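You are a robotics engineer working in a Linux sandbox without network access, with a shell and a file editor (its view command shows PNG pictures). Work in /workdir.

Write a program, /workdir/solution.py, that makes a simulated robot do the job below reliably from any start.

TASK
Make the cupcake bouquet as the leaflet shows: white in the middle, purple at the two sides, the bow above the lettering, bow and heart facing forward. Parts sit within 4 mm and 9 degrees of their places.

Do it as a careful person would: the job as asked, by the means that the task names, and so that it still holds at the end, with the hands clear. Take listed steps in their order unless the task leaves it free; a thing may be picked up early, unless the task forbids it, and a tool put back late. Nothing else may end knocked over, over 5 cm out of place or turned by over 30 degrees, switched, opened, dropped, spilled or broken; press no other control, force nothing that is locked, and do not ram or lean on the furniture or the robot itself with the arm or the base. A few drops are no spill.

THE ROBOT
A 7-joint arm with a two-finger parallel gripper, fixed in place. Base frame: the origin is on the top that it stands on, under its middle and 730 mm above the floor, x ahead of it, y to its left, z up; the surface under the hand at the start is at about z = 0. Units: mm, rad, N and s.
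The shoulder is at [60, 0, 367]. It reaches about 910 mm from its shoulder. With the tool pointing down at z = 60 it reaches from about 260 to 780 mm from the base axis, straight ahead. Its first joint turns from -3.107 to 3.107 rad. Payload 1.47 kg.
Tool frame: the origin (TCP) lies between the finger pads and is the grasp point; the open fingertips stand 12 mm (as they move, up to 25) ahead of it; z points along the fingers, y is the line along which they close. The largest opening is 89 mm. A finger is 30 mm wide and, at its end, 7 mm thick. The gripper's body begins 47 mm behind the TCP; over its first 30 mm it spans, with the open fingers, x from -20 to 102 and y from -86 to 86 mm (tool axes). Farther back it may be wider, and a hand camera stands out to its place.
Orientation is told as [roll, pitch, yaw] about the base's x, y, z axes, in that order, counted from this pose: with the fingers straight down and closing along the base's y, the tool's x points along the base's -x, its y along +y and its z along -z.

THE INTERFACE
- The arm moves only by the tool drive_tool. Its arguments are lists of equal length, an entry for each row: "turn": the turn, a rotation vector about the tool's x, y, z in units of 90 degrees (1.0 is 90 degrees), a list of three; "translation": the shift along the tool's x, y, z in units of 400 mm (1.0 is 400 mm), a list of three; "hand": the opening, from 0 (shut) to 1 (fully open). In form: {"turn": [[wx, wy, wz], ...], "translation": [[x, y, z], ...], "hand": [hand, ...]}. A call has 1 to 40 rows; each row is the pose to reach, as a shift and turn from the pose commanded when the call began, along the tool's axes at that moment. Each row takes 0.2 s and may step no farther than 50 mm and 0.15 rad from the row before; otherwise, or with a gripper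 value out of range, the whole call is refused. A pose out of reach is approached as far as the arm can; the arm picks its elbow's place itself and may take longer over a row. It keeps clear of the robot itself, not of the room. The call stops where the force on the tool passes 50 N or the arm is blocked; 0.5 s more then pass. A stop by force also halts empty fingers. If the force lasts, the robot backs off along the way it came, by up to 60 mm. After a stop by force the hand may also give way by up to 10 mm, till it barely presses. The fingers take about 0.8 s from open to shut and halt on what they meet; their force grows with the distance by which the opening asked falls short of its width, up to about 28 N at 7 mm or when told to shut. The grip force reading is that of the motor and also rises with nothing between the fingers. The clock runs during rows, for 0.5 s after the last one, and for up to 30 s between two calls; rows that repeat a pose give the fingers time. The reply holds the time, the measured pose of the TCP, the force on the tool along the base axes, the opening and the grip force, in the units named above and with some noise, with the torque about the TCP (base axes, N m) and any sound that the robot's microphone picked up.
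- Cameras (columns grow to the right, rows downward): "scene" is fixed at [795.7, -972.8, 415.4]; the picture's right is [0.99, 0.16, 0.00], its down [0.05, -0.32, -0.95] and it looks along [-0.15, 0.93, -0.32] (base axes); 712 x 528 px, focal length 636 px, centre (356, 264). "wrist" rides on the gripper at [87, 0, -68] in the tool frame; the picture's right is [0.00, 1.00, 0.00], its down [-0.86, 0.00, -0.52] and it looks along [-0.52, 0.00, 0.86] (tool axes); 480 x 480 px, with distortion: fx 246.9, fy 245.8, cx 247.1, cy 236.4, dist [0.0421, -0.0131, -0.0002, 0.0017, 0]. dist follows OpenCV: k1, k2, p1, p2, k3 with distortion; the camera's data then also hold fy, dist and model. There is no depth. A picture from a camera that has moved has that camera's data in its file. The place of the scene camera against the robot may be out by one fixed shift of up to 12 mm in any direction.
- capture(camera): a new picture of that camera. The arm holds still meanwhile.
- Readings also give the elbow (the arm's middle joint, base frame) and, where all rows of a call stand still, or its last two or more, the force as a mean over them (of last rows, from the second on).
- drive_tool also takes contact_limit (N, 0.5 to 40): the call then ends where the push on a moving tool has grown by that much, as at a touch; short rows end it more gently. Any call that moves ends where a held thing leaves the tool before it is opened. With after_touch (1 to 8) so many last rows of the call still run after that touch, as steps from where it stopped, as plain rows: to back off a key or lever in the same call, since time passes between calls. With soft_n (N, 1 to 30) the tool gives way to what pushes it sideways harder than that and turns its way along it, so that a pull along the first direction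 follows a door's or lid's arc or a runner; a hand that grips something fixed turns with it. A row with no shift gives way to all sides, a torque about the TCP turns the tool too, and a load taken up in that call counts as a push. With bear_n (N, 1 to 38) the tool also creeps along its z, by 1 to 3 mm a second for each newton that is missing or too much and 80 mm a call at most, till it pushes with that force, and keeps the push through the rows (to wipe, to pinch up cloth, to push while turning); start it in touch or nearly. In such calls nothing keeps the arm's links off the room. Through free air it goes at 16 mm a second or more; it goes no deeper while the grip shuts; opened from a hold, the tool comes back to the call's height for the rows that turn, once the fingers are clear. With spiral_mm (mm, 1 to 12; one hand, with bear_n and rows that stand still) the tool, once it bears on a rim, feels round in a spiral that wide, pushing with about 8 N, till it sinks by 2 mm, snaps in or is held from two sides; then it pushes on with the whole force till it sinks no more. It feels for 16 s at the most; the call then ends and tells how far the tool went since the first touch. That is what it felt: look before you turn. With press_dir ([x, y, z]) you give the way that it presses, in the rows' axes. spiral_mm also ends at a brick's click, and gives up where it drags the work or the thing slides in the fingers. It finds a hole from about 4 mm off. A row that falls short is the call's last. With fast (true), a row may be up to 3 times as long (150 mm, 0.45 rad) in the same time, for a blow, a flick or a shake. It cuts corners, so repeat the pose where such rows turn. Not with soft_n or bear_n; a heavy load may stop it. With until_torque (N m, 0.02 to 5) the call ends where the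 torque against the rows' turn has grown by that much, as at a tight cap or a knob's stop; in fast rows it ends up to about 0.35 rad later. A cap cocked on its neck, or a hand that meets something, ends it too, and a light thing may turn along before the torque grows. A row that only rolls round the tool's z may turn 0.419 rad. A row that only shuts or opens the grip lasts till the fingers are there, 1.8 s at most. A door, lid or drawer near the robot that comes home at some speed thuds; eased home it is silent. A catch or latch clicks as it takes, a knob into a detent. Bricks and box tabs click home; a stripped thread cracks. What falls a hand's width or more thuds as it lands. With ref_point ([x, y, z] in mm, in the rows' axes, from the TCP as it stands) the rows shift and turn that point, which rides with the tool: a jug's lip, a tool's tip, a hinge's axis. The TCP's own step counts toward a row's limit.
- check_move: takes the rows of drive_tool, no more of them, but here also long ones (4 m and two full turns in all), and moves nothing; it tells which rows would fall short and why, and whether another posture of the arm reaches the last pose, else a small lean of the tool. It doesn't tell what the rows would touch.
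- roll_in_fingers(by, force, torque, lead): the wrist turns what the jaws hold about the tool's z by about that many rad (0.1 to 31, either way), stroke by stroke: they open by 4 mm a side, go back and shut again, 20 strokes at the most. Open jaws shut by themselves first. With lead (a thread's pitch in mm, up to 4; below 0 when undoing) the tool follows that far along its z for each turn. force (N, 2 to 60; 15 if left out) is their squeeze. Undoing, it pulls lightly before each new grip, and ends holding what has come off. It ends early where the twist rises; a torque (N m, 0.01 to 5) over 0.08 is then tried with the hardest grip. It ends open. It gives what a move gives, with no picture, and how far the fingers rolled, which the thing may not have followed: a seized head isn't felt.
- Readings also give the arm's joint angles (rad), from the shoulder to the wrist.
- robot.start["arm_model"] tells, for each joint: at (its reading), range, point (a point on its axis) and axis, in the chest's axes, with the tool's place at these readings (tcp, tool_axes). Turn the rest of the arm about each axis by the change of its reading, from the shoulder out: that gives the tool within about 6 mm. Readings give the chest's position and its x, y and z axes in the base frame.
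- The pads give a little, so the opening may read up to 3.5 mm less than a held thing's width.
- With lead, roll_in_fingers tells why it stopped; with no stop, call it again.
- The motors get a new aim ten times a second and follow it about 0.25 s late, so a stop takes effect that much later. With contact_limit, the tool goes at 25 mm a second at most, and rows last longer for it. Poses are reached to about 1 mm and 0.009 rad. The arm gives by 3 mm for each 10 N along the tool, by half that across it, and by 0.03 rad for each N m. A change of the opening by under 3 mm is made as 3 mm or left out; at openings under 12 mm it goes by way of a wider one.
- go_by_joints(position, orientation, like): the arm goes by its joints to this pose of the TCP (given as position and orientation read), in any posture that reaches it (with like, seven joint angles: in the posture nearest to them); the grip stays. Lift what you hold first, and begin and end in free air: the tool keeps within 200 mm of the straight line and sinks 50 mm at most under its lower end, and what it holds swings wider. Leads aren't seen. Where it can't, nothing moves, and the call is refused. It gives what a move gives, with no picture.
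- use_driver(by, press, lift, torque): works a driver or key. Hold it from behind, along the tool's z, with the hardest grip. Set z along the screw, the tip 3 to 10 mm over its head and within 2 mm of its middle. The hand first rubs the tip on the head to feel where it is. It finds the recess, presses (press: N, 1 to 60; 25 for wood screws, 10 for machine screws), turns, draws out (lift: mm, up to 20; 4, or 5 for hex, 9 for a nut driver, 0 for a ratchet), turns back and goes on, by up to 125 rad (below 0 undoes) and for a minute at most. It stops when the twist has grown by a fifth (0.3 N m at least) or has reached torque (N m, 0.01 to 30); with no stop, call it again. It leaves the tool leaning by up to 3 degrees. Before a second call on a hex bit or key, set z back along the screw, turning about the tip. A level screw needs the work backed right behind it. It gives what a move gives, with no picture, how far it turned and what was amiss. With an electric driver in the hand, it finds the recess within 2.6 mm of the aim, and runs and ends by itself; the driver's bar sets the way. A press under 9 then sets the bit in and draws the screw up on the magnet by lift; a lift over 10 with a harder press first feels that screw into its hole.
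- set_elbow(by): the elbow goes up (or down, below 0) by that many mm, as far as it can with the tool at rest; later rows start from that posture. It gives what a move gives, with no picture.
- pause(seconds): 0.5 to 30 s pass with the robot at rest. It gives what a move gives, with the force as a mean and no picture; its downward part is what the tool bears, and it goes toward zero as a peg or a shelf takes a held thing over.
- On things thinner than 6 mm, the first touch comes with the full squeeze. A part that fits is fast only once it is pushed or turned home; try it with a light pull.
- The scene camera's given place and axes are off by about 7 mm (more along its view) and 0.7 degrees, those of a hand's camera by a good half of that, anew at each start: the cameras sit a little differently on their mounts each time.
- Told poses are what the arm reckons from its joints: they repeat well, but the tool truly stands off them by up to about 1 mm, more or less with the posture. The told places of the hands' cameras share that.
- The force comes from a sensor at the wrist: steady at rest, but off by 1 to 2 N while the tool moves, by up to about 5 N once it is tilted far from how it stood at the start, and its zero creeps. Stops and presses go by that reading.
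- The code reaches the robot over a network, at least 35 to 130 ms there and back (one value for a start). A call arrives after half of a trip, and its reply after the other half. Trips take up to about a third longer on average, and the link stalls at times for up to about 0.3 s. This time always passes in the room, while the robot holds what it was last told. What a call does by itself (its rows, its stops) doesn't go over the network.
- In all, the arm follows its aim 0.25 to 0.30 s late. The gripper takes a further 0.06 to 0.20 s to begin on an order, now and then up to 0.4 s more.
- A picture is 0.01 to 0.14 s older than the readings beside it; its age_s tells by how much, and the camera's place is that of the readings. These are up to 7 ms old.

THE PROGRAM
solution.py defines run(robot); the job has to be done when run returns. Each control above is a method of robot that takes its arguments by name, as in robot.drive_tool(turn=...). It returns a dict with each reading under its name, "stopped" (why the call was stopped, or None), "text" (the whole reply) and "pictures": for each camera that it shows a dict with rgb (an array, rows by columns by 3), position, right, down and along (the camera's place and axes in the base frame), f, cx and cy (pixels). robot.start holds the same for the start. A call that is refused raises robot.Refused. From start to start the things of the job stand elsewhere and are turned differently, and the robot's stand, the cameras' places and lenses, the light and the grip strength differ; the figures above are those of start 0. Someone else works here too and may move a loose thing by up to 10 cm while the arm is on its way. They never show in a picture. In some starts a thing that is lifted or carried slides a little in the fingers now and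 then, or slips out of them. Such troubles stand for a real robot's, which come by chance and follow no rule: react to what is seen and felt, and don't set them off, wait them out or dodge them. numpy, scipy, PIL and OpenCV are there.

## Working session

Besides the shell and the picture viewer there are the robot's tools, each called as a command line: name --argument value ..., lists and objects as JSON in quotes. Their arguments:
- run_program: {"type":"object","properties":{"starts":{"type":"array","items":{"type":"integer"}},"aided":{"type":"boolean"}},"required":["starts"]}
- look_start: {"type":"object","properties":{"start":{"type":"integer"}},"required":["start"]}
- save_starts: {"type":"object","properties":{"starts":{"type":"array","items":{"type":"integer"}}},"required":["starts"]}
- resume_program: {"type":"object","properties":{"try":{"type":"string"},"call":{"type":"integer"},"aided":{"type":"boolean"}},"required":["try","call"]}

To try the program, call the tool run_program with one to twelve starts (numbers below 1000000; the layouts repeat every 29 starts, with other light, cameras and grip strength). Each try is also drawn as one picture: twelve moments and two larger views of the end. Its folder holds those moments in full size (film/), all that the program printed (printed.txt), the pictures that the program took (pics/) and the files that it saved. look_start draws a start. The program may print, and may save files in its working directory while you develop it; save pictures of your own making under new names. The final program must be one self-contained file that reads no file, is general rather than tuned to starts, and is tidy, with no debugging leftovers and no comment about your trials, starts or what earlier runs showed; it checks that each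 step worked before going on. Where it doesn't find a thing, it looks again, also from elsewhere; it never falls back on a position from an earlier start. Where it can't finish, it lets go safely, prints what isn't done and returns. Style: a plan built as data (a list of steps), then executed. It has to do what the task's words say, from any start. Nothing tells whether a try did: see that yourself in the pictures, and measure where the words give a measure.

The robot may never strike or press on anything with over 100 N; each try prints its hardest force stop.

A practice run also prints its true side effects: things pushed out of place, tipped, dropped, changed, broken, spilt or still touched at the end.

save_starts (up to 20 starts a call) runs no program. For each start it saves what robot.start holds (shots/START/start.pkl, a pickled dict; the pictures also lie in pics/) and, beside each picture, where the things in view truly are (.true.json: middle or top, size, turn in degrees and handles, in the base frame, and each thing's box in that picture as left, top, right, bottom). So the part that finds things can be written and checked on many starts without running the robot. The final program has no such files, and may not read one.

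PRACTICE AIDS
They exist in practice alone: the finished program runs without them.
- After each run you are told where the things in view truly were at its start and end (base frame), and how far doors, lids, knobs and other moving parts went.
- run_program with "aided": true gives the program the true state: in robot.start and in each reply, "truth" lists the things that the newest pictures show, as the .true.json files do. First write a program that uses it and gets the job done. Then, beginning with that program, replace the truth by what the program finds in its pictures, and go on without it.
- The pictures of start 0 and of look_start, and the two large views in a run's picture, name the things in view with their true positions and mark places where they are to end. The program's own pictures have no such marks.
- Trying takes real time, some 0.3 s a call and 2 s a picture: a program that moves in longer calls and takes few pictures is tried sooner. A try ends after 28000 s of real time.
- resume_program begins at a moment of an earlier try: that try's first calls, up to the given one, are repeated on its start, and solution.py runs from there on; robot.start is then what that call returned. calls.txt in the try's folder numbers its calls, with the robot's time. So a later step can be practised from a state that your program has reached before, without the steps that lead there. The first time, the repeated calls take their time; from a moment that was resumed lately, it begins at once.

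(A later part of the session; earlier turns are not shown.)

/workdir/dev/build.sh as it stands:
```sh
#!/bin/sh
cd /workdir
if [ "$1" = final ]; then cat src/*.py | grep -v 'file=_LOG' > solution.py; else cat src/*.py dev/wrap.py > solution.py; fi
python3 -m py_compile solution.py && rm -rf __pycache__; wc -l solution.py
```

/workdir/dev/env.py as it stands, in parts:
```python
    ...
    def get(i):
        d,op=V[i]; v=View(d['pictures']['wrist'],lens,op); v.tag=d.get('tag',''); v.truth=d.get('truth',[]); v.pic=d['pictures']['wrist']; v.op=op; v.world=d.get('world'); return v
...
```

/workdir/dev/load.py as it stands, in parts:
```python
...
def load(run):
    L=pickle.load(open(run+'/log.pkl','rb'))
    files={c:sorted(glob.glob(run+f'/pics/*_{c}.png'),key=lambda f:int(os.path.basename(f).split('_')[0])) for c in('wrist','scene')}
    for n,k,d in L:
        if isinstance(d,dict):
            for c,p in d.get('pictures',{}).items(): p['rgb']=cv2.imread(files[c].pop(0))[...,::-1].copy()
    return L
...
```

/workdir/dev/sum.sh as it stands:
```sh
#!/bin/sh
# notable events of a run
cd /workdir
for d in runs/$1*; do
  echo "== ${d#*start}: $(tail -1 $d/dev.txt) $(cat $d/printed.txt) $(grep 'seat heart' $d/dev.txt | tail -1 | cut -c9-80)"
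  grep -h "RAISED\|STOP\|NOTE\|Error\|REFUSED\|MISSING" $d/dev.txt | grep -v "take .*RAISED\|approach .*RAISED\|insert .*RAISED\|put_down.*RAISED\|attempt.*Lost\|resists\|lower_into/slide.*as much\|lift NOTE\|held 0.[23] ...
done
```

run_program --starts '[95,96,97,98,99,100,101,102,103,104,105,106]'

```text
start 95: the program ran to its end; ended at 679 s after 468 calls; force stops 0; side effects: none; picture: runs/056_start95/film.png
truly, at the start (base frame, mm): bouquet pot middle [403.0, 106.0, 59.0], turned 82.0 degrees; green stem cup middle [307.0, 569.0, 27.0], turned -34.0 degrees; green stem cup middle [98.0, 359.0, 19.0], turned 149.0 degrees; green stem cup middle [404.0, 443.0, 29.0], turned -83.0 degrees; green stem cup middle [339.0, 365.0, 29.0], turned -83.0 degrees; green stem cup middle [250.0, 180.0, 19.0], turned -118.0 degrees; green stem cup middle [420.0, 304.0, 29.0], turned -83.0 degrees; green stem cup middle [412.0, 374.0, 29.0], turned -83.0 degrees; white rose cupcake middle [183.0, -107.0, 28.0], turned 179.0 degrees; purple rose cupcake middle [509.0, -223.0, 24.0], turned 129.0 degrees; pink rose cupcake middle [184.0, -37.0, 28.0], turned -87.0 degrees; pink rose cupcake middle [181.0, -247.0, 28.0], turned -40.0 degrees; purple rose cupcake middle [258.0, -38.0, 28.0], turned 7.0 degrees; pink rose cupcake middle [182.0, -177.0, 28.0], turned 54.0 degrees; pink rose cupcake middle [438.0, -84.0, 24.0], turned 175.0 degrees; pink bow pick middle [395.0, 513.0, 55.0], turned -83.0 degrees
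truly, at the end (base frame, mm): bouquet pot middle [403.0, 106.0, 59.0], turned 82.0 degrees; green stem cup middle [409.0, 172.0, 99.0], turned -80.0 degrees; green stem cup middle [338.0, 82.0, 99.0], turned 111.0 degrees; green stem cup middle [390.0, 41.0, 99.0], turned 107.0 degrees; green stem cup middle [461.0, 131.0, 99.0], turned -78.0 degrees; green stem cup middle [400.0, 106.0, 117.0], turned -83.0 degrees; green stem cup middle [347.0, 147.0, 99.0], turned -124.0 degrees; green stem cup middle [452.0, 65.0, 99.0], turned -78.0 degrees; white rose cupcake middle [400.0, 106.0, 145.0], turned -126.0 degrees; purple rose cupcake middle [388.0, 27.0, 124.0], turned 10.0 degrees; pink rose cupcake middle [474.0, 136.0, 124.0], turned -136.0 degrees; pink rose cupcake middle [336.0, 155.0, 124.0], turned 81.0 degrees; purple rose cupcake middle [411.0, 186.0, 124.0], turned 21.0 degrees; pink rose cupcake middle [325.0, 76.0, 124.0], turned 130.0 degrees; pink rose cupcake middle [463.0, 57.0, 124.0], turned 178.0 degrees; pink bow pick middle [496.0, 93.0, 112.0], turned 82.0 degrees

start 96: the program ran to its end; ended at 638 s after 436 calls; force stops 0; side effects: none; picture: runs/056_start96/film.png
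truly, at the start (base frame, mm): bouquet pot middle [459.0, -31.0, 59.0], turned 37.0 degrees; green stem cup middle [664.0, 306.0, 29.0], turned -137.0 degrees; green stem cup middle [612.0, 258.0, 29.0], turned -137.0 degrees; green stem cup middle [793.0, 21.0, 19.0], turned 86.0 degrees; green stem cup middle [561.0, 210.0, 29.0], turned -137.0 degrees; green stem cup middle [510.0, 162.0, 29.0], turned -137.0 degrees; green stem cup middle [560.0, 108.0, 29.0], turned -137.0 degrees; green stem cup middle [641.0, 47.0, 19.0], turned -127.0 degrees; white rose cupcake middle [232.0, -147.0, 28.0], turned 140.0 degrees; purple rose cupcake middle [355.0, -421.0, 24.0], turned -42.0 degrees; pink rose cupcake middle [277.0, -93.0, 28.0], turned -126.0 degrees; pink rose cupcake middle [143.0, -255.0, 28.0], turned -79.0 degrees; purple rose cupcake middle [350.0, -126.0, 28.0], turned 61.0 degrees; pink rose cupcake middle [187.0, -201.0, 28.0], turned 15.0 degrees; pink rose cupcake middle [438.0, -236.0, 24.0], turned -106.0 degrees; pink bow pick middle [714.0, 251.0, 55.0], turned -137.0 degrees
truly, at the end (base frame, mm): bouquet pot middle [459.0, -31.0, 59.0], turned 37.0 degrees; green stem cup middle [518.0, -54.0, 99.0], turned -170.0 degrees; green stem cup middle [395.0, -3.0, 99.0], turned -143.0 degrees; green stem cup middle [457.0, -28.0, 117.0], turned 152.0 degrees; green stem cup middle [448.0, 38.0, 99.0], turned -169.0 degrees; green stem cup middle [404.0, -69.0, 99.0], turned -129.0 degrees; green stem cup middle [465.0, -94.0, 99.0], turned 165.0 degrees; green stem cup middle [509.0, 12.0, 99.0], turned -105.0 degrees; white rose cupcake middle [457.0, -29.0, 145.0], turned 136.0 degrees; purple rose cupcake middle [520.0, 21.0, 124.0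], turned 21.0 degrees; pink rose cupcake middle [531.0, -59.0, 124.0], turned -117.0 degrees; pink rose cupcake middle [446.0, 51.0, 124.0], turned 14.0 degrees; purple rose cupcake middle [393.0, -77.0, 124.0], turned 146.0 degrees; pink rose cupcake middle [467.0, -108.0, 124.0], turned 115.0 degrees; pink rose cupcake middle [383.0, 3.0, 124.0], turned -62.0 degrees; pink bow pick middle [516.0, -105.0, 112.0], turned 37.0 degrees

start 97: the program ran to its end; ended at 647 s after 444 calls; force stops 0; side effects: none; picture: runs/056_start97/film.png
truly, at the start (base frame, mm): bouquet pot middle [466.0, -189.0, 59.0], turned 176.0 degrees; green stem cup middle [701.0, -86.0, 19.0], turned 19.0 degrees; green stem cup middle [740.0, -181.0, 29.0], turned -180.0 degrees; green stem cup middle [740.0, -255.0, 29.0], turned -180.0 degrees; green stem cup middle [670.0, -181.0, 29.0], turned -180.0 degrees; green stem cup middle [600.0, -181.0, 29.0], turned -180.0 degrees; green stem cup middle [600.0, -255.0, 29.0], turned -180.0 degrees; green stem cup middle [559.0, -353.0, 19.0], turned 117.0 degrees; white rose cupcake middle [194.0, -248.0, 28.0], turned 63.0 degrees; purple rose cupcake middle [98.0, -283.0, 28.0], turned 110.0 degrees; pink rose cupcake middle [376.0, -43.0, 24.0], turned 7.0 degrees; pink rose cupcake middle [69.0, -185.0, 28.0], turned -156.0 degrees; purple rose cupcake middle [222.0, -346.0, 28.0], turned -109.0 degrees; pink rose cupcake middle [131.0, -217.0, 28.0], turned -62.0 degrees; pink rose cupcake middle [160.0, -314.0, 28.0], turned -15.0 degrees; pink bow pick middle [810.0, -255.0, 55.0], turned -180.0 degrees
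truly, at the end (base frame, mm): bouquet pot middle [466.0, -190.0, 59.0], turned 176.0 degrees; green stem cup middle [495.0, -252.0, 99.0], turned 10.0 degrees; green stem cup middle [503.0, -138.0, 99.0], turned -144.0 degrees; green stem cup middle [437.0, -133.0, 99.0], turned -18.0 degrees; green stem cup middle [532.0, -197.0, 99.0], turned -152.0 degrees; green stem cup middle [429.0, -248.0, 99.0], turned 133.0 degrees; green stem cup middle [400.0, -188.0, 99.0], turned 179.0 degrees; green stem cup middle [466.0, -192.0, 117.0], turned 180.0 degrees; white rose cupcake middle [467.0, -192.0, 145.0], turned 116.0 degrees; purple rose cupcake middle [386.0, -188.0, 124.0], turned 94.0 degrees; pink rose cupcake middle [421.0, -259.0, 124.0], turned -62.0 degrees; pink rose cupcake middle [431.0, -121.0, 124.0], turned -90.0 degrees; purple rose cupcake middle [546.0, -198.0, 124.0], turned -103.0 degrees; pink rose cupcake middle [510.0, -126.0, 124.0], turned -37.0 degrees; pink rose cupcake middle [501.0, -264.0, 124.0], turned 85.0 degrees; pink bow pick middle [472.0, -96.0, 112.0], turned 176.0 degrees

start 98: the program ran to its end; ended at 728 s after 507 calls; force stops 0; side effects: none; picture: runs/056_start98/film.png
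truly, at the start (base frame, mm): bouquet pot middle [442.0, -74.0, 59.0], turned -135.0 degrees; green stem cup middle [726.0, 307.0, 15.0], turned 149.0 degrees; green stem cup middle [475.0, 322.0, 19.0], turned 139.0 degrees; green stem cup middle [721.0, 113.0, 29.0], turned -133.0 degrees; green stem cup middle [396.0, 229.0, 19.0], turned -72.0 degrees; green stem cup middle [265.0, 89.0, 19.0], turned -51.0 degrees; green stem cup middle [638.0, -21.0, 20.0], turned 138.0 degrees; green stem cup middle [645.0, 111.0, 24.0], turned 20.0 degrees; white rose cupcake middle [175.0, -172.0, 28.0], turned 148.0 degrees; purple rose cupcake middle [230.0, -316.0, 26.0], turned -115.0 degrees; pink rose cupcake middle [211.0, -112.0, 28.0], turned -118.0 degrees; pink rose cupcake middle [101.0, -291.0, 28.0], turned -71.0 degrees; purple rose cupcake middle [292.0, -127.0, 28.0], turned -23.0 degrees; pink rose cupcake middle [138.0, -232.0, 28.0], turned 23.0 degrees; pink rose cupcake middle [417.0, -243.0, 24.0], turned -7.0 degrees; pink bow pick middle [769.0, 164.0, 55.0], turned -133.0 degrees
truly, at the end (base frame, mm): bouquet pot middle [442.0, -74.0, 59.0], turned -135.0 degrees; green stem cup middle [381.0, -60.0, 99.0], turned -111.0 degrees; green stem cup middle [398.0, -124.0, 99.0], turned 71.0 degrees; green stem cup middle [463.0, -141.0, 99.0], turned -159.0 degrees; green stem cup middle [445.0, -77.0, 117.0], turned -97.0 degrees; green stem cup middle [509.0, -94.0, 99.0], turned 12.0 degrees; green stem cup middle [491.0, -29.0, 99.0], turned -89.0 degrees; green stem cup middle [427.0, -13.0, 99.0], turned -127.0 degrees; white rose cupcake middle [444.0, -78.0, 145.0], turned 136.0 degrees; purple rose cupcake middle [500.0, -20.0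, 124.0], turned -32.0 degrees; pink rose cupcake middle [367.0, -56.0, 124.0], turned -69.0 degrees; pink rose cupcake middle [467.0, -154.0, 124.0], turned 36.0 degrees; purple rose cupcake middle [388.0, -133.0, 124.0], turned 37.0 degrees; pink rose cupcake middle [423.0, 0.0, 124.0], turned 150.0 degrees; pink rose cupcake middle [522.0, -97.0, 124.0], turned 79.0 degrees; pink bow pick middle [376.0, -8.0, 112.0], turned -135.0 degrees

start 99: the program ran to its end; ended at 585 s after 428 calls; force stops 0; side effects: none; picture: runs/056_start99/film.png
truly, at the start (base frame, mm): bouquet pot middle [470.0, -49.0, 59.0], turned 53.0 degrees; green stem cup middle [553.0, 379.0, 19.0], turned -124.0 degrees; green stem cup middle [477.0, 203.0, 19.0], turned -93.0 degrees; green stem cup middle [668.0, 166.0, 29.0], turned -135.0 degrees; green stem cup middle [566.0, 169.0, 29.0], turned -135.0 degrees; green stem cup middle [517.0, 119.0, 29.0], turned -135.0 degrees; green stem cup middle [643.0, -23.0, 19.0], turned 29.0 degrees; green stem cup middle [619.0, 117.0, 29.0], turned -135.0 degrees; white rose cupcake middle [223.0, -130.0, 28.0], turned 145.0 degrees; purple rose cupcake middle [258.0, -375.0, 24.0], turned 50.0 degrees; pink rose cupcake middle [262.0, -72.0, 28.0], turned -121.0 degrees; pink rose cupcake middle [152.0, -310.0, 26.0], turned -112.0 degrees; purple rose cupcake middle [301.0, -144.0, 28.0], turned 74.0 degrees; pink rose cupcake middle [183.0, -187.0, 28.0], turned 20.0 degrees; pink rose cupcake middle [406.0, -228.0, 24.0], turned -124.0 degrees; pink bow pick middle [718.0, 216.0, 55.0], turned -135.0 degrees
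truly, at the end (base frame, mm): bouquet pot middle [470.0, -49.0, 59.0], turned 53.0 degrees; green stem cup middle [508.0, 6.0, 99.0], turned -143.0 degrees; green stem cup middle [468.0, -47.0, 117.0], turned -123.0 degrees; green stem cup middle [534.0, -55.0, 99.0], turned 112.0 degrees; green stem cup middle [402.0, -39.0, 99.0], turned -152.0 degrees; green stem cup middle [442.0, 14.0, 99.0], turned -156.0 degrees; green stem cup middle [428.0, -100.0, 99.0], turned -24.0 degrees; green stem cup middle [493.0, -108.0, 99.0], turned -165.0 degrees; white rose cupcake middle [469.0, -47.0, 145.0], turned 156.0 degrees; purple rose cupcake middle [420.0, -111.0, 124.0], turned 42.0 degrees; pink rose cupcake middle [548.0, -57.0, 124.0], turned -138.0 degrees; pink rose cupcake middle [437.0, 27.0, 124.0], turned -27.0 degrees; purple rose cupcake middle [516.0, 16.0, 124.0], turned 105.0 degrees; pink rose cupcake middle [499.0, -121.0, 124.0], turned 120.0 degrees; pink rose cupcake middle [388.0, -37.0, 124.0], turned 5.0 degrees; pink bow pick middle [546.0, -105.0, 112.0], turned 53.0 degrees

start 100: the program ran to its end; ended at 645 s after 457 calls; force stops 0; side effects: none; picture: runs/056_start100/film.png
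truly, at the start (base frame, mm): bouquet pot middle [355.0, -318.0, 59.0], turned 101.0 degrees; green stem cup middle [680.0, -64.0, 19.0], turned 159.0 degrees; green stem cup middle [658.0, -134.0, 16.0], turned 120.0 degrees; green stem cup middle [636.0, -391.0, 19.0], turned -72.0 degrees; green stem cup middle [570.0, -181.0, 29.0], turned -180.0 degrees; green stem cup middle [500.0, -181.0, 29.0], turned -180.0 degrees; green stem cup middle [451.0, -485.0, 19.0], turned 45.0 degrees; green stem cup middle [612.0, -255.0, 23.0], turned -95.0 degrees; white rose cupcake middle [89.0, -254.0, 28.0], turned 78.0 degrees; purple rose cupcake middle [5.0, -311.0, 28.0], turned 125.0 degrees; pink rose cupcake middle [326.0, -108.0, 24.0], turned -157.0 degrees; pink rose cupcake middle [-48.0, -224.0, 28.0], turned -141.0 degrees; purple rose cupcake middle [147.0, -360.0, 28.0], turned -66.0 degrees; pink rose cupcake middle [21.0, -239.0, 28.0], turned -47.0 degrees; pink rose cupcake middle [73.0, -326.0, 28.0], turned 0.0 degrees; pink bow pick middle [710.0, -255.0, 55.0], turned -180.0 degrees
truly, at the end (base frame, mm): bouquet pot middle [355.0, -318.0, 59.0], turned 101.0 degrees; green stem cup middle [415.0, -340.0, 99.0], turned 155.0 degrees; green stem cup middle [402.0, -275.0, 99.0], turned 171.0 degrees; green stem cup middle [365.0, -384.0, 99.0], turned -90.0 degrees; green stem cup middle [289.0, -297.0, 99.0], turned 128.0 degrees; green stem cup middle [339.0, -254.0, 99.0], turned 151.0 degrees; green stem cup middle [302.0, -363.0, 99.0], turned 11.0 degrees; green stem cup middle [352.0, -319.0, 117.0], turned -65.0 degrees; white rose cupcake middle [352.0, -318.0, 145.0], turned 105.0 degrees; purple rose cupcake middle [337.0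, -241.0, 124.0], turned -146.0 degrees; pink rose cupcake middle [276.0, -293.0, 124.0], turned -151.0 degrees; pink rose cupcake middle [427.0, -345.0, 124.0], turned -58.0 degrees; purple rose cupcake middle [367.0, -397.0, 124.0], turned -25.0 degrees; pink rose cupcake middle [412.0, -266.0, 124.0], turned -51.0 degrees; pink rose cupcake middle [292.0, -372.0, 124.0], turned 26.0 degrees; pink bow pick middle [447.0, -299.0, 112.0], turned 101.0 degrees

start 101: the program ran to its end; ended at 686 s after 487 calls; force stops 0; side effects: none; picture: runs/056_start101/film.png
truly, at the start (base frame, mm): bouquet pot middle [405.0, -31.0, 59.0], turned -135.0 degrees; green stem cup middle [595.0, 361.0, 19.0], turned 149.0 degrees; green stem cup middle [678.0, 137.0, 29.0], turned -112.0 degrees; green stem cup middle [747.0, 110.0, 29.0], turned -112.0 degrees; green stem cup middle [652.0, 73.0, 29.0], turned -112.0 degrees; green stem cup middle [626.0, 8.0, 29.0], turned -112.0 degrees; green stem cup middle [662.0, -53.0, 15.0], turned -1.0 degrees; green stem cup middle [721.0, 45.0, 29.0], turned -112.0 degrees; white rose cupcake middle [209.0, -167.0, 28.0], turned 131.0 degrees; purple rose cupcake middle [273.0, -365.0, 24.0], turned 43.0 degrees; pink rose cupcake middle [261.0, -120.0, 28.0], turned -135.0 degrees; pink rose cupcake middle [104.0, -259.0, 28.0], turned -88.0 degrees; purple rose cupcake middle [493.0, -139.0, 24.0], turned -149.0 degrees; pink rose cupcake middle [156.0, -213.0, 28.0], turned 6.0 degrees; pink rose cupcake middle [287.0, -203.0, 28.0], turned 145.0 degrees; pink bow pick middle [773.0, 175.0, 55.0], turned -112.0 degrees
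truly, at the end (base frame, mm): bouquet pot middle [405.0, -31.0, 59.0], turned -134.0 degrees; green stem cup middle [343.0, -17.0, 99.0], turned 91.0 degrees; green stem cup middle [425.0, -97.0, 99.0], turned -143.0 degrees; green stem cup middle [389.0, 31.0, 99.0], turned -48.0 degrees; green stem cup middle [471.0, -50.0, 99.0], turned -75.0 degrees; green stem cup middle [360.0, -81.0, 99.0], turned -76.0 degrees; green stem cup middle [407.0, -33.0, 117.0], turned 75.0 degrees; green stem cup middle [453.0, 14.0, 99.0], turned -79.0 degrees; white rose cupcake middle [408.0, -34.0, 145.0], turned 162.0 degrees; purple rose cupcake middle [350.0, -90.0, 124.0], turned 117.0 degrees; pink rose cupcake middle [330.0, -14.0, 124.0], turned -33.0 degrees; pink rose cupcake middle [428.0, -110.0, 124.0], turned 32.0 degrees; purple rose cupcake middle [463.0, 23.0, 124.0], turned -98.0 degrees; pink rose cupcake middle [386.0, 44.0, 124.0], turned 83.0 degrees; pink rose cupcake middle [485.0, -53.0, 124.0], turned -176.0 degrees; pink bow pick middle [337.0, 34.0, 112.0], turned -134.0 degrees

start 102: the program ran to its end; ended at 684 s after 462 calls; force stops 0; side effects: none; picture: runs/056_start102/film.png
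truly, at the start (base frame, mm): bouquet pot middle [389.0, -32.0, 59.0], turned -131.0 degrees; green stem cup middle [617.0, 412.0, 27.0], turned -50.0 degrees; green stem cup middle [513.0, 279.0, 29.0], turned -126.0 degrees; green stem cup middle [573.0, 235.0, 29.0], turned -126.0 degrees; green stem cup middle [472.0, 223.0, 29.0], turned -126.0 degrees; green stem cup middle [430.0, 167.0, 29.0], turned -126.0 degrees; green stem cup middle [539.0, 116.0, 16.0], turned -122.0 degrees; green stem cup middle [686.0, 94.0, 19.0], turned -3.0 degrees; white rose cupcake middle [135.0, -175.0, 28.0], turned 147.0 degrees; purple rose cupcake middle [260.0, -325.0, 24.0], turned -133.0 degrees; pink rose cupcake middle [174.0, -117.0, 28.0], turned -119.0 degrees; pink rose cupcake middle [59.0, -292.0, 28.0], turned -72.0 degrees; purple rose cupcake middle [276.0, -155.0, 28.0], turned 164.0 degrees; pink rose cupcake middle [97.0, -234.0, 28.0], turned 22.0 degrees; pink rose cupcake middle [197.0, -216.0, 28.0], turned 69.0 degrees; pink bow pick middle [614.0, 292.0, 55.0], turned -126.0 degrees
truly, at the end (base frame, mm): bouquet pot middle [389.0, -32.0, 59.0], turned -131.0 degrees; green stem cup middle [370.0, 29.0, 99.0], turned -161.0 degrees; green stem cup middle [435.0, 16.0, 99.0], turned -132.0 degrees; green stem cup middle [326.0, -21.0, 99.0], turned -8.0 degrees; green stem cup middle [456.0, -47.0, 99.0], turned -127.0 degrees; green stem cup middle [348.0, -84.0, 99.0], turned 150.0 degrees; green stem cup middle [391.0, -34.0, 117.0], turned -174.0 degrees; green stem cup middle [412.0, -97.0, 99.0], turned -12.0 degrees; white rose cupcake middle [392.0, -33.0, 145.0], turned -127.0 degrees; purple rose cupcake middle [444.0, 26.0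, 124.0], turned -67.0 degrees; pink rose cupcake middle [312.0, -18.0, 124.0], turned -41.0 degrees; pink rose cupcake middle [470.0, -49.0, 124.0], turned 106.0 degrees; purple rose cupcake middle [339.0, -94.0, 124.0], turned -145.0 degrees; pink rose cupcake middle [366.0, 42.0, 124.0], turned 180.0 degrees; pink rose cupcake middle [416.0, -110.0, 124.0], turned 120.0 degrees; pink bow pick middle [318.0, 30.0, 112.0], turned -131.0 degrees

start 103: the program ran to its end; ended at 645 s after 459 calls; force stops 0; side effects: none; picture: runs/056_start103/film.png
truly, at the start (base frame, mm): bouquet pot middle [288.0, -364.0, 59.0], turned -3.0 degrees; green stem cup middle [680.0, -155.0, 20.0], turned 8.0 degrees; green stem cup middle [586.0, -78.0, 19.0], turned -94.0 degrees; green stem cup middle [589.0, -267.0, 29.0], turned -179.0 degrees; green stem cup middle [577.0, -165.0, 20.0], turned -40.0 degrees; green stem cup middle [488.0, -81.0, 19.0], turned -60.0 degrees; green stem cup middle [422.0, -261.0, 20.0], turned -170.0 degrees; green stem cup middle [519.0, -269.0, 29.0], turned -179.0 degrees; white rose cupcake middle [70.0, -186.0, 28.0], turned 90.0 degrees; purple rose cupcake middle [16.0, -359.0, 24.0], turned -67.0 degrees; pink rose cupcake middle [308.0, -181.0, 24.0], turned -63.0 degrees; pink rose cupcake middle [-70.0, -186.0, 28.0], turned -129.0 degrees; purple rose cupcake middle [140.0, -260.0, 28.0], turned -82.0 degrees; pink rose cupcake middle [0.0, -186.0, 28.0], turned -35.0 degrees; pink rose cupcake middle [70.0, -260.0, 28.0], turned 12.0 degrees; pink bow pick middle [659.0, -265.0, 55.0], turned -179.0 degrees
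truly, at the end (base frame, mm): bouquet pot middle [321.0, -316.0, 59.0], turned -1.0 degrees; green stem cup middle [321.0, -313.0, 117.0], turned -25.0 degrees; green stem cup middle [289.0, -255.0, 99.0], turned -120.0 degrees; green stem cup middle [287.0, -370.0, 99.0], turned 94.0 degrees; green stem cup middle [353.0, -371.0, 99.0], turned -125.0 degrees; green stem cup middle [355.0, -256.0, 99.0], turned -89.0 degrees; green stem cup middle [387.0, -315.0, 99.0], turned 79.0 degrees; green stem cup middle [255.0, -312.0, 99.0], turned 80.0 degrees; white rose cupcake middle [321.0, -314.0, 145.0], turned 122.0 degrees; purple rose cupcake middle [241.0, -311.0, 124.0], turned -19.0 degrees; pink rose cupcake middle [282.0, -243.0, 124.0], turned -139.0 degrees; pink rose cupcake middle [279.0, -382.0, 124.0], turned -42.0 degrees; purple rose cupcake middle [401.0, -315.0, 124.0], turned -33.0 degrees; pink rose cupcake middle [359.0, -383.0, 124.0], turned -24.0 degrees; pink rose cupcake middle [363.0, -245.0, 124.0], turned 74.0 degrees; pink bow pick middle [318.0, -410.0, 112.0], turned -2.0 degrees

start 104: the program ran to its end; ended at 705 s after 487 calls; force stops 0; side effects: none; picture: runs/056_start104/film.png
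truly, at the start (base frame, mm): bouquet pot middle [518.0, -143.0, 59.0], turned 140.0 degrees; green stem cup middle [219.0, 14.0, 19.0], turned 156.0 degrees; green stem cup middle [335.0, 154.0, 29.0], turned -56.0 degrees; green stem cup middle [397.0, 195.0, 29.0], turned -56.0 degrees; green stem cup middle [248.0, -105.0, 19.0], turned 165.0 degrees; green stem cup middle [323.0, -233.0, 19.0], turned -121.0 degrees; green stem cup middle [515.0, 76.0, 20.0], turned 102.0 degrees; green stem cup middle [435.0, 137.0, 29.0], turned -56.0 degrees; white rose cupcake middle [600.0, -384.0, 28.0], turned -154.0 degrees; purple rose cupcake middle [697.0, -414.0, 28.0], turned -107.0 degrees; pink rose cupcake middle [569.0, -321.0, 28.0], turned -60.0 degrees; pink rose cupcake middle [714.0, -502.0, 28.0], turned -93.0 degrees; purple rose cupcake middle [636.0, -289.0, 28.0], turned 34.0 degrees; pink rose cupcake middle [631.0, -447.0, 28.0], turned 81.0 degrees; pink rose cupcake middle [709.0, -200.0, 24.0], turned 117.0 degrees; pink bow pick middle [358.0, 253.0, 55.0], turned -56.0 degrees
truly, at the end (base frame, mm): bouquet pot middle [518.0, -143.0, 59.0], turned 140.0 degrees; green stem cup middle [516.0, -145.0, 117.0], turned 162.0 degrees; green stem cup middle [505.0, -211.0, 99.0], turned -85.0 degrees; green stem cup middle [568.0, -187.0, 99.0], turned -155.0 degrees; green stem cup middle [527.0, -80.0, 99.0], turned 175.0 degrees; green stem cup middle [465.0, -103.0, 99.0], turned -97.0 degrees; green stem cup middle [578.0, -122.0, 99.0], turned -176.0 degrees; green stem cup middle [454.0, -168.0, 99.0], turned -81.0 degrees; white rose cupcake middle [516.0, -145.0, 145.0], turned -159.0 degrees; purple rose cupcake middle [454.0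, -95.0, 124.0], turned -123.0 degrees; pink rose cupcake middle [503.0, -224.0, 124.0], turned -83.0 degrees; pink rose cupcake middle [529.0, -66.0, 124.0], turned 109.0 degrees; purple rose cupcake middle [578.0, -196.0, 124.0], turned 83.0 degrees; pink rose cupcake middle [591.0, -118.0, 124.0], turned 129.0 degrees; pink rose cupcake middle [442.0, -173.0, 124.0], turned 62.0 degrees; pink bow pick middle [579.0, -71.0, 112.0], turned 140.0 degrees

start 105: the program ran to its end; ended at 672 s after 465 calls; force stops 0; side effects: none; picture: runs/056_start105/film.png
truly, at the start (base frame, mm): bouquet pot middle [351.0, -438.0, 59.0], turned -83.0 degrees; green stem cup middle [797.0, -230.0, 27.0], turned 172.0 degrees; green stem cup middle [722.0, -264.0, 23.0], turned 92.0 degrees; green stem cup middle [665.0, -309.0, 29.0], turned -177.0 degrees; green stem cup middle [591.0, -239.0, 29.0], turned -177.0 degrees; green stem cup middle [521.0, -243.0, 29.0], turned -177.0 degrees; green stem cup middle [501.0, -410.0, 19.0], turned -78.0 degrees; green stem cup middle [562.0, -313.0, 27.0], turned 172.0 degrees; white rose cupcake middle [116.0, -212.0, 28.0], turned 80.0 degrees; purple rose cupcake middle [23.0, -325.0, 26.0], turned 96.0 degrees; pink rose cupcake middle [185.0, -224.0, 28.0], turned 174.0 degrees; pink rose cupcake middle [-22.0, -189.0, 28.0], turned -139.0 degrees; purple rose cupcake middle [173.0, -297.0, 28.0], turned -92.0 degrees; pink rose cupcake middle [47.0, -201.0, 28.0], turned -45.0 degrees; pink rose cupcake middle [136.0, -411.0, 24.0], turned -147.0 degrees; pink bow pick middle [734.0, -305.0, 55.0], turned -177.0 degrees
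truly, at the end (base frame, mm): bouquet pot middle [388.0, -389.0, 59.0], turned -82.0 degrees; green stem cup middle [339.0, -430.0, 99.0], turned -5.0 degrees; green stem cup middle [391.0, -389.0, 117.0], turned 9.0 degrees; green stem cup middle [329.0, -364.0, 99.0], turned -127.0 degrees; green stem cup middle [443.0, -348.0, 99.0], turned 113.0 degrees; green stem cup middle [453.0, -414.0, 99.0], turned 92.0 degrees; green stem cup middle [400.0, -455.0, 99.0], turned 159.0 degrees; green stem cup middle [381.0, -323.0, 99.0], turned 138.0 degrees; white rose cupcake middle [392.0, -390.0, 145.0], turned 110.0 degrees; purple rose cupcake middle [402.0, -468.0, 124.0], turned 22.0 degrees; pink rose cupcake middle [465.0, -419.0, 124.0], turned -100.0 degrees; pink rose cupcake middle [328.0, -438.0, 124.0], turned -67.0 degrees; purple rose cupcake middle [379.0, -310.0, 124.0], turned -28.0 degrees; pink rose cupcake middle [317.0, -359.0, 124.0], turned -23.0 degrees; pink rose cupcake middle [453.0, -340.0, 124.0], turned -94.0 degrees; pink bow pick middle [295.0, -403.0, 112.0], turned -82.0 degrees

start 106: the program ran to its end; ended at 672 s after 452 calls; force stops 0; side effects: none; picture: runs/056_start106/film.png
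truly, at the start (base frame, mm): bouquet pot middle [461.0, -60.0, 59.0], turned -141.0 degrees; green stem cup middle [661.0, 315.0, 20.0], turned 35.0 degrees; green stem cup middle [616.0, 218.0, 29.0], turned -135.0 degrees; green stem cup middle [642.0, 132.0, 23.0], turned -16.0 degrees; green stem cup middle [566.0, 169.0, 29.0], turned -135.0 degrees; green stem cup middle [355.0, 183.0, 19.0], turned 33.0 degrees; green stem cup middle [569.0, 67.0, 29.0], turned -135.0 degrees; green stem cup middle [665.0, -23.0, 19.0], turned -61.0 degrees; white rose cupcake middle [219.0, -129.0, 28.0], turned 129.0 degrees; purple rose cupcake middle [197.0, -256.0, 28.0], turned -96.0 degrees; pink rose cupcake middle [273.0, -85.0, 28.0], turned -137.0 degrees; pink rose cupcake middle [110.0, -217.0, 28.0], turned -90.0 degrees; purple rose cupcake middle [346.0, -181.0, 27.0], turned -7.0 degrees; pink rose cupcake middle [164.0, -173.0, 28.0], turned 4.0 degrees; pink rose cupcake middle [320.0, -294.0, 24.0], turned 67.0 degrees; pink bow pick middle [718.0, 216.0, 55.0], turned -135.0 degrees
truly, at the end (base frame, mm): bouquet pot middle [461.0, -60.0, 59.0], turned -141.0 degrees; green stem cup middle [401.0, -38.0, 99.0], turned 100.0 degrees; green stem cup middle [515.0, -20.0, 99.0], turned -106.0 degrees; green stem cup middle [463.0, -62.0, 117.0], turned -140.0 degrees; green stem cup middle [525.0, -86.0, 99.0], turned -120.0 degrees; green stem cup middle [453.0, 4.0, 99.0], turned 129.0 degrees; green stem cup middle [411.0, -104.0, 99.0], turned -176.0 degrees; green stem cup middle [473.0, -128.0, 99.0], turned -64.0 degrees; white rose cupcake middle [463.0, -61.0, 145.0], turned 169.0 degrees; purple rose cupcake middle [400.0, -112.0,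 124.0], turned -11.0 degrees; pink rose cupcake middle [451.0, 17.0, 124.0], turned -169.0 degrees; pink rose cupcake middle [475.0, -141.0, 124.0], turned 9.0 degrees; purple rose cupcake middle [525.0, -11.0, 124.0], turned 109.0 degrees; pink rose cupcake middle [388.0, -34.0, 124.0], turned 137.0 degrees; pink rose cupcake middle [537.0, -91.0, 124.0], turned 108.0 degrees; pink bow pick middle [402.0, 13.0, 112.0], turned -141.0 degrees
```

```bash
cd /workdir; dev/sum.sh 056 130 | grep -v "close_on/grip stopped\|views_of/go\|REFUSED\|   held" | head -70
```

```text
== 100: real 1142 cpu 119 calls 458 pics 149  heart back 3 score 0.69 tilt 1.5 1.7 [ 3.79 -0.31  0.28] 
MISSING ['heart']
== 101: real 1138 cpu 118 calls 488 pics 147  heart back 3 score 0.73 tilt 2.1 2.1 [0.22 4.17 0.27] 
c39 p17 sight [<stem cup [593.8 361.5  28.1] t0.1> [V V]] RAISED Lost('the stem cup is not where it was')
334 STOP fetch/take/withdraw/slide stopped in row 1: the held thing left the tool
== 102: real 1076 cpu 90 calls 463 pics 138  heart back 3 score 0.67 tilt 0.7 0.8 [-0.51 -0.12  0.31] 
== 103: real 1049 cpu 107 calls 460 pics 141  heart back 3 score 0.73 tilt 1.0 1.0 [ 0.12  0.14 -0.11] 
c328 p102 attempt [pink cupcake@front left] RAISED Trouble('the hand did not get to the pink cupcake')
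== 104: real 1023 cpu 76 calls 488 pics 152  heart back 3 score 0.58 tilt 0.3 0.3 [-0.35  0.12  0.34] 
   seat purple cupcake right 1 score 0.03 tilt 0.1 0.1 [ 0.43  0.07 -0.08] NOTE
   seat purple cupcake right 3 score 0.08 tilt 0.9 0.9 [2.32 2.37 0.63] NOTE
c255 p84 check_seat [purple cupcake@right [V]] RAISED Lost('the purple cupcake is not where it was')
   on pot NOTE purple cupcake 0.5064965611985197 [ 77.02   1.05 134.69] [ 0.14 -0.14  0.98]
379 STOP insert/put_down/let_down/slide stopped in row 35: TOUCH
c381 p120 attempt [pink cupcake@front right] RAISED Trouble('the pink cupcake needs another grip')
== 105: real 1194 cpu 132 calls 466 pics 143  heart back 3 score 0.68 tilt 1.5 1.5 [-0.17 -2.99 -0.34] 
c47 p19 locate_seat [stem cup@right [V]] RAISED Lost('the pot is not where it was')
311 STOP insert/hover_over/go_to_work/go/travel/<genexpr>/swing the held thing left the tool
c330 p104 attempt [pink cupcake@front left] RAISED Trouble('the hand did not get to the pink cupcake')
== 106: real 1069 cpu 89 calls 453 pics 145  heart back 3 score 0.73 tilt 2.8 2.8 [-3.98 -3.35 -0.1 ] 
c129 p45 sight [<stem cup [354.2 183.4  27.7] t0.1> [V V]] RAISED Lost('the stem cup is not where it was')
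== 95: real 1128 cpu 119 calls 469 pics 142  heart back 3 score 0.59 tilt 2.5 2.5 [2.44 0.03 0.4 ] 
c228 p73 sight [<purple cupcake [256.8 -36.9  31.3] t0.1> [V V]] RAISED Lost('the purple cupcake is not where it was')
273 STOP fetch/set_aside/take/withdraw/slide stopped in row 1: the held thing left the tool
== 96: real 978 cpu 78 calls 437 pics 135  heart back 3 score 0.55 tilt 0.4 0.5 [-0.47 -0.13  0.3 ] 
c223 p72 sight [<purple cupcake [ 354.8 -419.9   28.4] t4.6> [V]] RAISED Lost('the purple cupcake is not where it was')
366 STOP fetch/take/withdraw/slide stopped in row 1: the held thing left the tool
== 97: real 1115 cpu 107 calls 445 pics 139  heart back 3 score 0.74 tilt 2.0 2.0 [-4.78 -0.4  -0.76] 
c86 p31 sight [<stem cup [ 559.5 -355.5   29.3] t0.0> [V V]] RAISED Lost('the stem cup is not where it was')
== 98: real 1133 cpu 110 calls 508 pics 157  heart back 3 score 0.71 tilt 2.3 2.3 [-3.76 -0.49  1.18] 
91 STOP insert/hover_over/go_to_work/go/travel/<genexpr>/swing the held thing left the tool
c92 p33 measure_held [] RAISED Lost('the stem cup is not where it was')
331 STOP fetch/take/withdraw/slide stopped in row 1: the held thing left the tool
399 STOP fetch/take/withdraw/slide stopped in row 1: the held thing left the tool
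== 99: real 1025 cpu 94 calls 429 pics 132  heart back 3 score 0.66 tilt 3.2 3.2 [-4.61 -0.26 -0.38] 
```

```bash
cd /workdir && for d in runs/055* runs/056*; do echo "${d#*start}: $(grep 'seat heart' $d/dev.txt | cut -c33-75 | tr '\n' '|') $(grep '   tug' $d/dev.txt | cut -c8-12 | tr '\n' ' ')"; done; cat dev/s2.py | head -30
```

```text
145: tilt 1.1 1.1 [-3.38 -0.06  0.32] |tilt 1.4 1.4 [-3.33 -0.27 -0.07] | 0.922 0.119 
149: tilt 2.4 2.4 [ 0.21 -2.57  1.65] |tilt 1.2 1.2 [-0.39 -2.03  0.04] | 0.670 0.146 
151: tilt 0.7 0.7 [-0.09 -0.64  0.91] |tilt 0.4 0.4 [ 0.18 -0.27  0.51] | 0.496 0.118 
152: tilt 0.2 0.3 [0.19 0.02 0.35] |tilt 0.8 0.9 [ 1.38 -0.22 -0.42] | 0.308 1.252 
156: tilt 0.6 0.8 [ 0.06 -0.66  1.17] |tilt 0.3 0.4 [ 0.1  -0.11  0.31] | 0.635 -7.10 
159: tilt 0.0 0.1 [-0.18 -0.79  0.56] |tilt 3.2 3.2 [-2.34  0.25  0.4 ] | 0.843 0.461 
166: tilt 0.6 0.9 [-0.3   0.59  0.77] |tilt 0.4 0.4 [0.03 0.08 0.01] | 0.294 0.070 
167: tilt 2.0 2.3 [-0.81  0.44  0.45] |tilt 0.3 0.3 [-0.26 -0.19  0.36] | 0.846 0.343 
171: tilt 0.1 0.1 [-0.07 -0.25 -0.09] |tilt 0.4 0.4 [ 0.19 -0.06  0.63] | 0.280 0.331 
180: tilt 0.8 0.9 [-0.22 -0.15  0.88] |tilt 0.3 0.4 [-0.22  0.06 -0.01] | 1.423 0.084 
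100: tilt 3.6 3.6 [ 2.8  -0.8  -0.85] |tilt 1.5 1.7 [ 3.79 -0.31  0.28] | 1.429 0.674 
101: tilt 1.2 1.2 [-0.24  3.6   0.6 ] |tilt 2.1 2.1 [0.22 4.17 0.27] | -0.07 0.115 
102: tilt 0.5 0.6 [ 0.2  -0.53  1.07] |tilt 0.7 0.8 [-0.51 -0.12  0.31] | 0.364 0.345 
103: tilt 1.2 1.2 [-0.12 -1.07 -0.23] |tilt 1.0 1.0 [ 0.12  0.14 -0.11] | 0.592 -0.13 
104: tilt 0.8 0.8 [-0.15 -0.27  0.56] |tilt 0.3 0.3 [-0.35  0.12  0.34] | 1.228 1.124 
105: tilt 1.7 1.7 [ 0.46 -2.73  0.03] |tilt 1.5 1.5 [-0.17 -2.99 -0.34] | 0.112 0.961 
106: tilt 2.0 2.3 [-0.88 -3.16  0.34] |tilt 2.8 2.8 [-3.98 -3.35 -0.1 ] | -1.77 0.517 
95: tilt 0.8 0.8 [ 1.89 -0.39  0.68] |tilt 2.5 2.5 [2.44 0.03 0.4 ] | 0.561 0.010 
96: tilt 1.5 1.5 [-0.23  0.38  0.67] |tilt 0.4 0.5 [-0.47 -0.13  0.3 ] | 0.710 0.530 
97: tilt 0.5 0.5 [-0.26 -0.9   0.78] |tilt 2.0 2.0 [-4.78 -0.4  -0.76] | 0.713 0.504 
98: tilt 0.1 0.2 [-0.73 -0.61  0.35] |tilt 2.3 2.3 [-3.76 -0.49  1.18] | 1.338 0.809 
99: tilt 0.3 1.3 [-0.76 -0.55 -0.17] |tilt 3.2 3.2 [-4.61 -0.26 -0.38] | 0.532 0.665 
from env import *
# final truth of all parts in the true pot frame
CZ={'stem cup':18.5,'heart':68,'bow':46.5}
for run in sorted(glob.glob('runs/'+sys.argv[1]+'*')):
    L=pickle.load(open(run+'/log.pkl','rb')); print(run); got={}
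    for i,(n,k,d) in enumerate(L):
        if not isinstance(d,dict): continue
        if 'world' in d: T=table_of(d['world'])
        pots=[t for t in d.get('truth',[]) if 'pot' in t['name']]
        if not pots or i<40: continue
        P=pose(np.r_[pots[0]['centre'][:2],0],T.pot.pose[:3,:3])@pose((0,3.25,0))
        for s in T.done:
            S=P@seat(s); c=Z*CZ.get(s.kind.name,24)
            for t in d['truth']:
                if ('cake' in t['name'])==('cake' in s.kind.name) and norm(apply(S,c)-t['centre'])<12: got[s]=f"{(apply(inv(S),t['centre'])-c).round(1)} t{t['tilt']} {t['foot_top_z']}"
    print(untwist(inv(P)@T.pot.pose).round(3))
    for name in SOCKETS: print(f'{name:12}',*[got[s] for s in PLAN if s.socket==name and s in got])
```

```bash
cd /workdir && (python3 dev/s2.py 047; python3 dev/s2.py 045) | grep "^back  \|^front  " | paste - - | cut -c1-150; python3 dev/s2.py 047_start76 | head -12; python3 - <<'E'
import json,glob
f=sorted(glob.glob('/workdir/shots/0/pics/*scene*.true.json'))[0]
d=json.load(open(f)); d=d if isinstance(d,list) else d.get('things',d)
for t in d:
    if 'heart' in t['name']: print(t)
E
```

```text
back        	front        [ 0.3 -1.6  0.7] t38 [71.0, 154.0]
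back        	front        [ 1.3 -1.6  0.8] t38 [71.0, 153.0]
back        	front        [ 0.6 -1.7  0.9] t38 [71.0, 153.0]
back        	front        [ 0.2 -2.   0.8] t38 [71.0, 154.0]
back        	front        [ 0.1 -1.9  0.5] t38 [71.0, 153.0]
back        	front        [-0.5 -1.5  0.5] t38 [71.0, 153.0]
back        	front        [-1.3 -1.5  0.8] t38 [71.0, 154.0]
back        	front        [ 0.8 -1.1  0.4] t38 [71.0, 153.0]
back        	front        [ 1.6 -2.3  1.2] t38 [70.0, 154.0]
back        	front        [-0.3 -2.1  0.9] t38 [71.0, 153.0]
back        	front        [-0.2 -1.2  0.5] t38 [71.0, 153.0]
back        	front        [-0.2 -1.   0.5] t38 [71.0, 153.0]
back        	front        [-1.5 -1.3  0.8] t38 [70.0, 154.0]
back        	front        [ 0.5 -1.1  0.2] t38 [71.0, 153.0]
back         [ 1.5 -0.1  1. ] t1 [75.0, 212.0]	front        [ 0.3 -1.5  0.7] t38 [71.0, 153.0]
back         [-1.1 -1.1  1.1] t0 [76.0, 212.0]	front        [ 0.8 -1.4  0.6] t38 [71.0, 154.0]
back        	front        [-0.1 -1.5  0.8] t38 [71.0, 154.0]
back        	front        [-0.  -1.   0.6] t38 [71.0, 153.0]
back        	front        [ 0.4 -1.6  0.8] t38 [71.0, 153.0]
back        	front        [-0.9 -1.8  0.8] t38 [71.0, 153.0]
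back        	front        [ 0.8 -1.4  0.4] t38 [71.0, 153.0]
back        	front        [-0.8 -0.7  0.3] t38 [71.0, 154.0]
back        	front        [-0.  -0.4 -0. ] t38 [71.0, 153.0]
back        	front        [-0.1 -2.6  0.8] t38 [71.0, 153.0]
runs/047_start76
[-0.23  0.25  0.43 -0.   -0.    0.  ]
right        [-0.5 -0.2  0.5] t26 [71.0, 127.0] [-0.2 -3.   0.6] t26 [88.0, 160.0]
back right   [ 0.1 -0.1  0.5] t25 [67.0, 131.0] [ 0.5 -2.6  0.5] t25 [89.0, 160.0]
back left    [ 0.4 -0.6  0.9] t26 [68.0, 131.0] [ 0.1 -2.8  0.7] t26 [88.0, 161.0]
left         [-0.1 -1.1  1.1] t25 [69.0, 129.0] [ 0.3 -2.9  0.8] t25 [89.0, 160.0]
front left   [ 0.3 -0.5  0.7] t25 [70.0, 128.0] [ 0.8 -3.   0.7] t26 [88.0, 161.0]
front right  [-0.6 -0.5  0.7] t25 [69.0, 130.0] [ 0.5 -2.6  0.5] t25 [89.0, 160.0]
middle       [-0.2  0.5  1. ] t0 [98.0, 135.0] [-0.1  1.4  0.5] t0 [121.0, 169.0]
back        
front        [-0.5 -1.5  0.5] t38 [71.0, 153.0]
```

```bash
cd /workdir && dev/build.sh final && grep -n "print(\|_LOG\|open(\|truth\|pickle" solution.py; md5sum solution.py; grep -n "" runs/056_start104/dev.txt | sed -n '/c23[0-9] /,/c28[0-9] /p' | cut -c1-150 | head -40
```

```text
1904 solution.py
1903:        print(f'Stopped because {trouble}. Not done: {", ".join(left) or "the last check"}.')
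5a78f71affacb6dd68753a1fdd74da79  solution.py
178:c231 p76 sight [<purple cupcake [ 697.9 -414.9   32.4] t0.1> [V V]] -> 0.61 (0.3s)
179:   held 0.81 44.5 2.1 [-3.82 -0.43  2.66] [ -0.02 -32.76   0.19] NOTE
180:c238 p77 measure_held [] -> V (0.6s)
181:c238 p77 take [<purple cupcake [ 697.9 -414.9   32.4] t0.1> <functools._lru_cache_wrapper object at 0x7f96a0c5fd70>] -> None (1.2s)
182:   held 0.71 44.5 2.0 [ 0.38 -0.13  0.4 ] [-0.01 -0.32  0.  ] 
183:c241 p78 measure_held [] -> V (0.1s)
184:   pot 0.64 [ 0.  0. -0. -0.  0. -0.]
185:c241 p78 locate_seat [purple cupcake@right [V]] -> T[ 464.2 -103.1  103. ] (0.1s)
186:   held 0.71 44.5 1.9 [ 0.39 -0.15  0.41] [-0.01 -0.36  0.  ] 
187:c243 p79 measure_held [] -> V (0.1s)
188:   pot 0.55 [ 0.  0. -0. -0.  0. -0.]
189:c243 p79 locate_seat [purple cupcake@right [V V]] -> T[ 464.2 -103.1  103. ] (0.1s)
190:245 STOP execute/attempt/insert/lower_into/slide stopped in row 10: the force on the tool changed by as much as was asked; the commanded pose now 
191:   held 0.57 44.5 2.1 [-0.   -0.01 -0.  ] [-0.   -0.23  0.  ] 
192:c246 p80 measure_held [] -> V (0.6s)
193:c248 p80 insert [purple cupcake@right] -> True (1.0s)
194:   seat purple cupcake right 1 score 0.03 tilt 0.1 0.1 [ 0.43  0.07 -0.08] NOTE
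195:c255 p84 inspect_pot [] -> [V V V] (0.8s)
196:   seat purple cupcake right 3 score 0.08 tilt 0.9 0.9 [2.32 2.37 0.63] NOTE
197:c255 p84 check_seat [purple cupcake@right [V]] RAISED Lost('the purple cupcake is not where it was')
198:c255 p84 attempt [purple cupcake@right] RAISED Lost('the purple cupcake is not where it was')
199:   on pot NOTE purple cupcake 0.5064965611985197 [ 77.02   1.05 134.69] [ 0.14 -0.14  0.98]
200:c261 p87 update [[V V V] None] -> None (8.1s)
201:     [<pot [ 516.3 -145.7   80.4] t0.2> <rack [365.5 173.6   7. ] t0.1> <leaflet [ 929.1 -118.7  130. ] t0.0>] <pink cupcake [ 708.5 -200.8   28.4
202:c261 p87 find_missing [[453.14 -93.97 128.  ]] -> None (8.4s)
203:   grip cost 6.2 w 48 open 64 lean 15 [-0.36  0.38 -0.    1.86  0.17  1.33  0.23]
204:c264 p88 sight [<purple cupcake [452.  -94.4 132.1] t21.3> [V]] -> 0.60 (0.3s)
205:   grip cost 6.6 w 48 open 64 lean -15 [-0.51  0.01  0.21  2.35  0.13  0.85  0.3 ]
206:c267 p89 sight [<purple cupcake [456.3 -97.8 135.4] t17.1> [V V]] -> 0.56 (2.4s)
207:c267 p89 approach [<purple cupcake [456.3 -97.8 135.4] t17.1> <functools._lru_cache_wrapper object at 0x7f96a0c5fd70>] -> [[6.62 [0 48 [0] 29 90 [
208:c270 p90 sight [<purple cupcake [456.  -97.6 134.9] t18.2> [V V V]] -> 0.62 (0.3s)
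209:   lift NOTE [ 2.89 -5.19 18.05]
210:   lift NOTE [-6.11 -1.23 51.58]
211:   held 0.67 43.9 2.4 [0.28 0.14 0.3 ] [-0.   -0.23 -0.  ] 
212:c278 p91 measure_held [] -> V (0.5s)
213:c278 p91 take [<purple cupcake [456.  -97.6 134.9] t18.2> <functools._lru_cache_wrapper object at 0x7f96a0c5fd70>] -> None (4.0s)
214:   held 0.65 43.9 2.2 [0.3  0.16 0.31] [ 0.   -0.03 -0.  ] 
215:c280 p92 measure_held [] -> V (0.5s)
```

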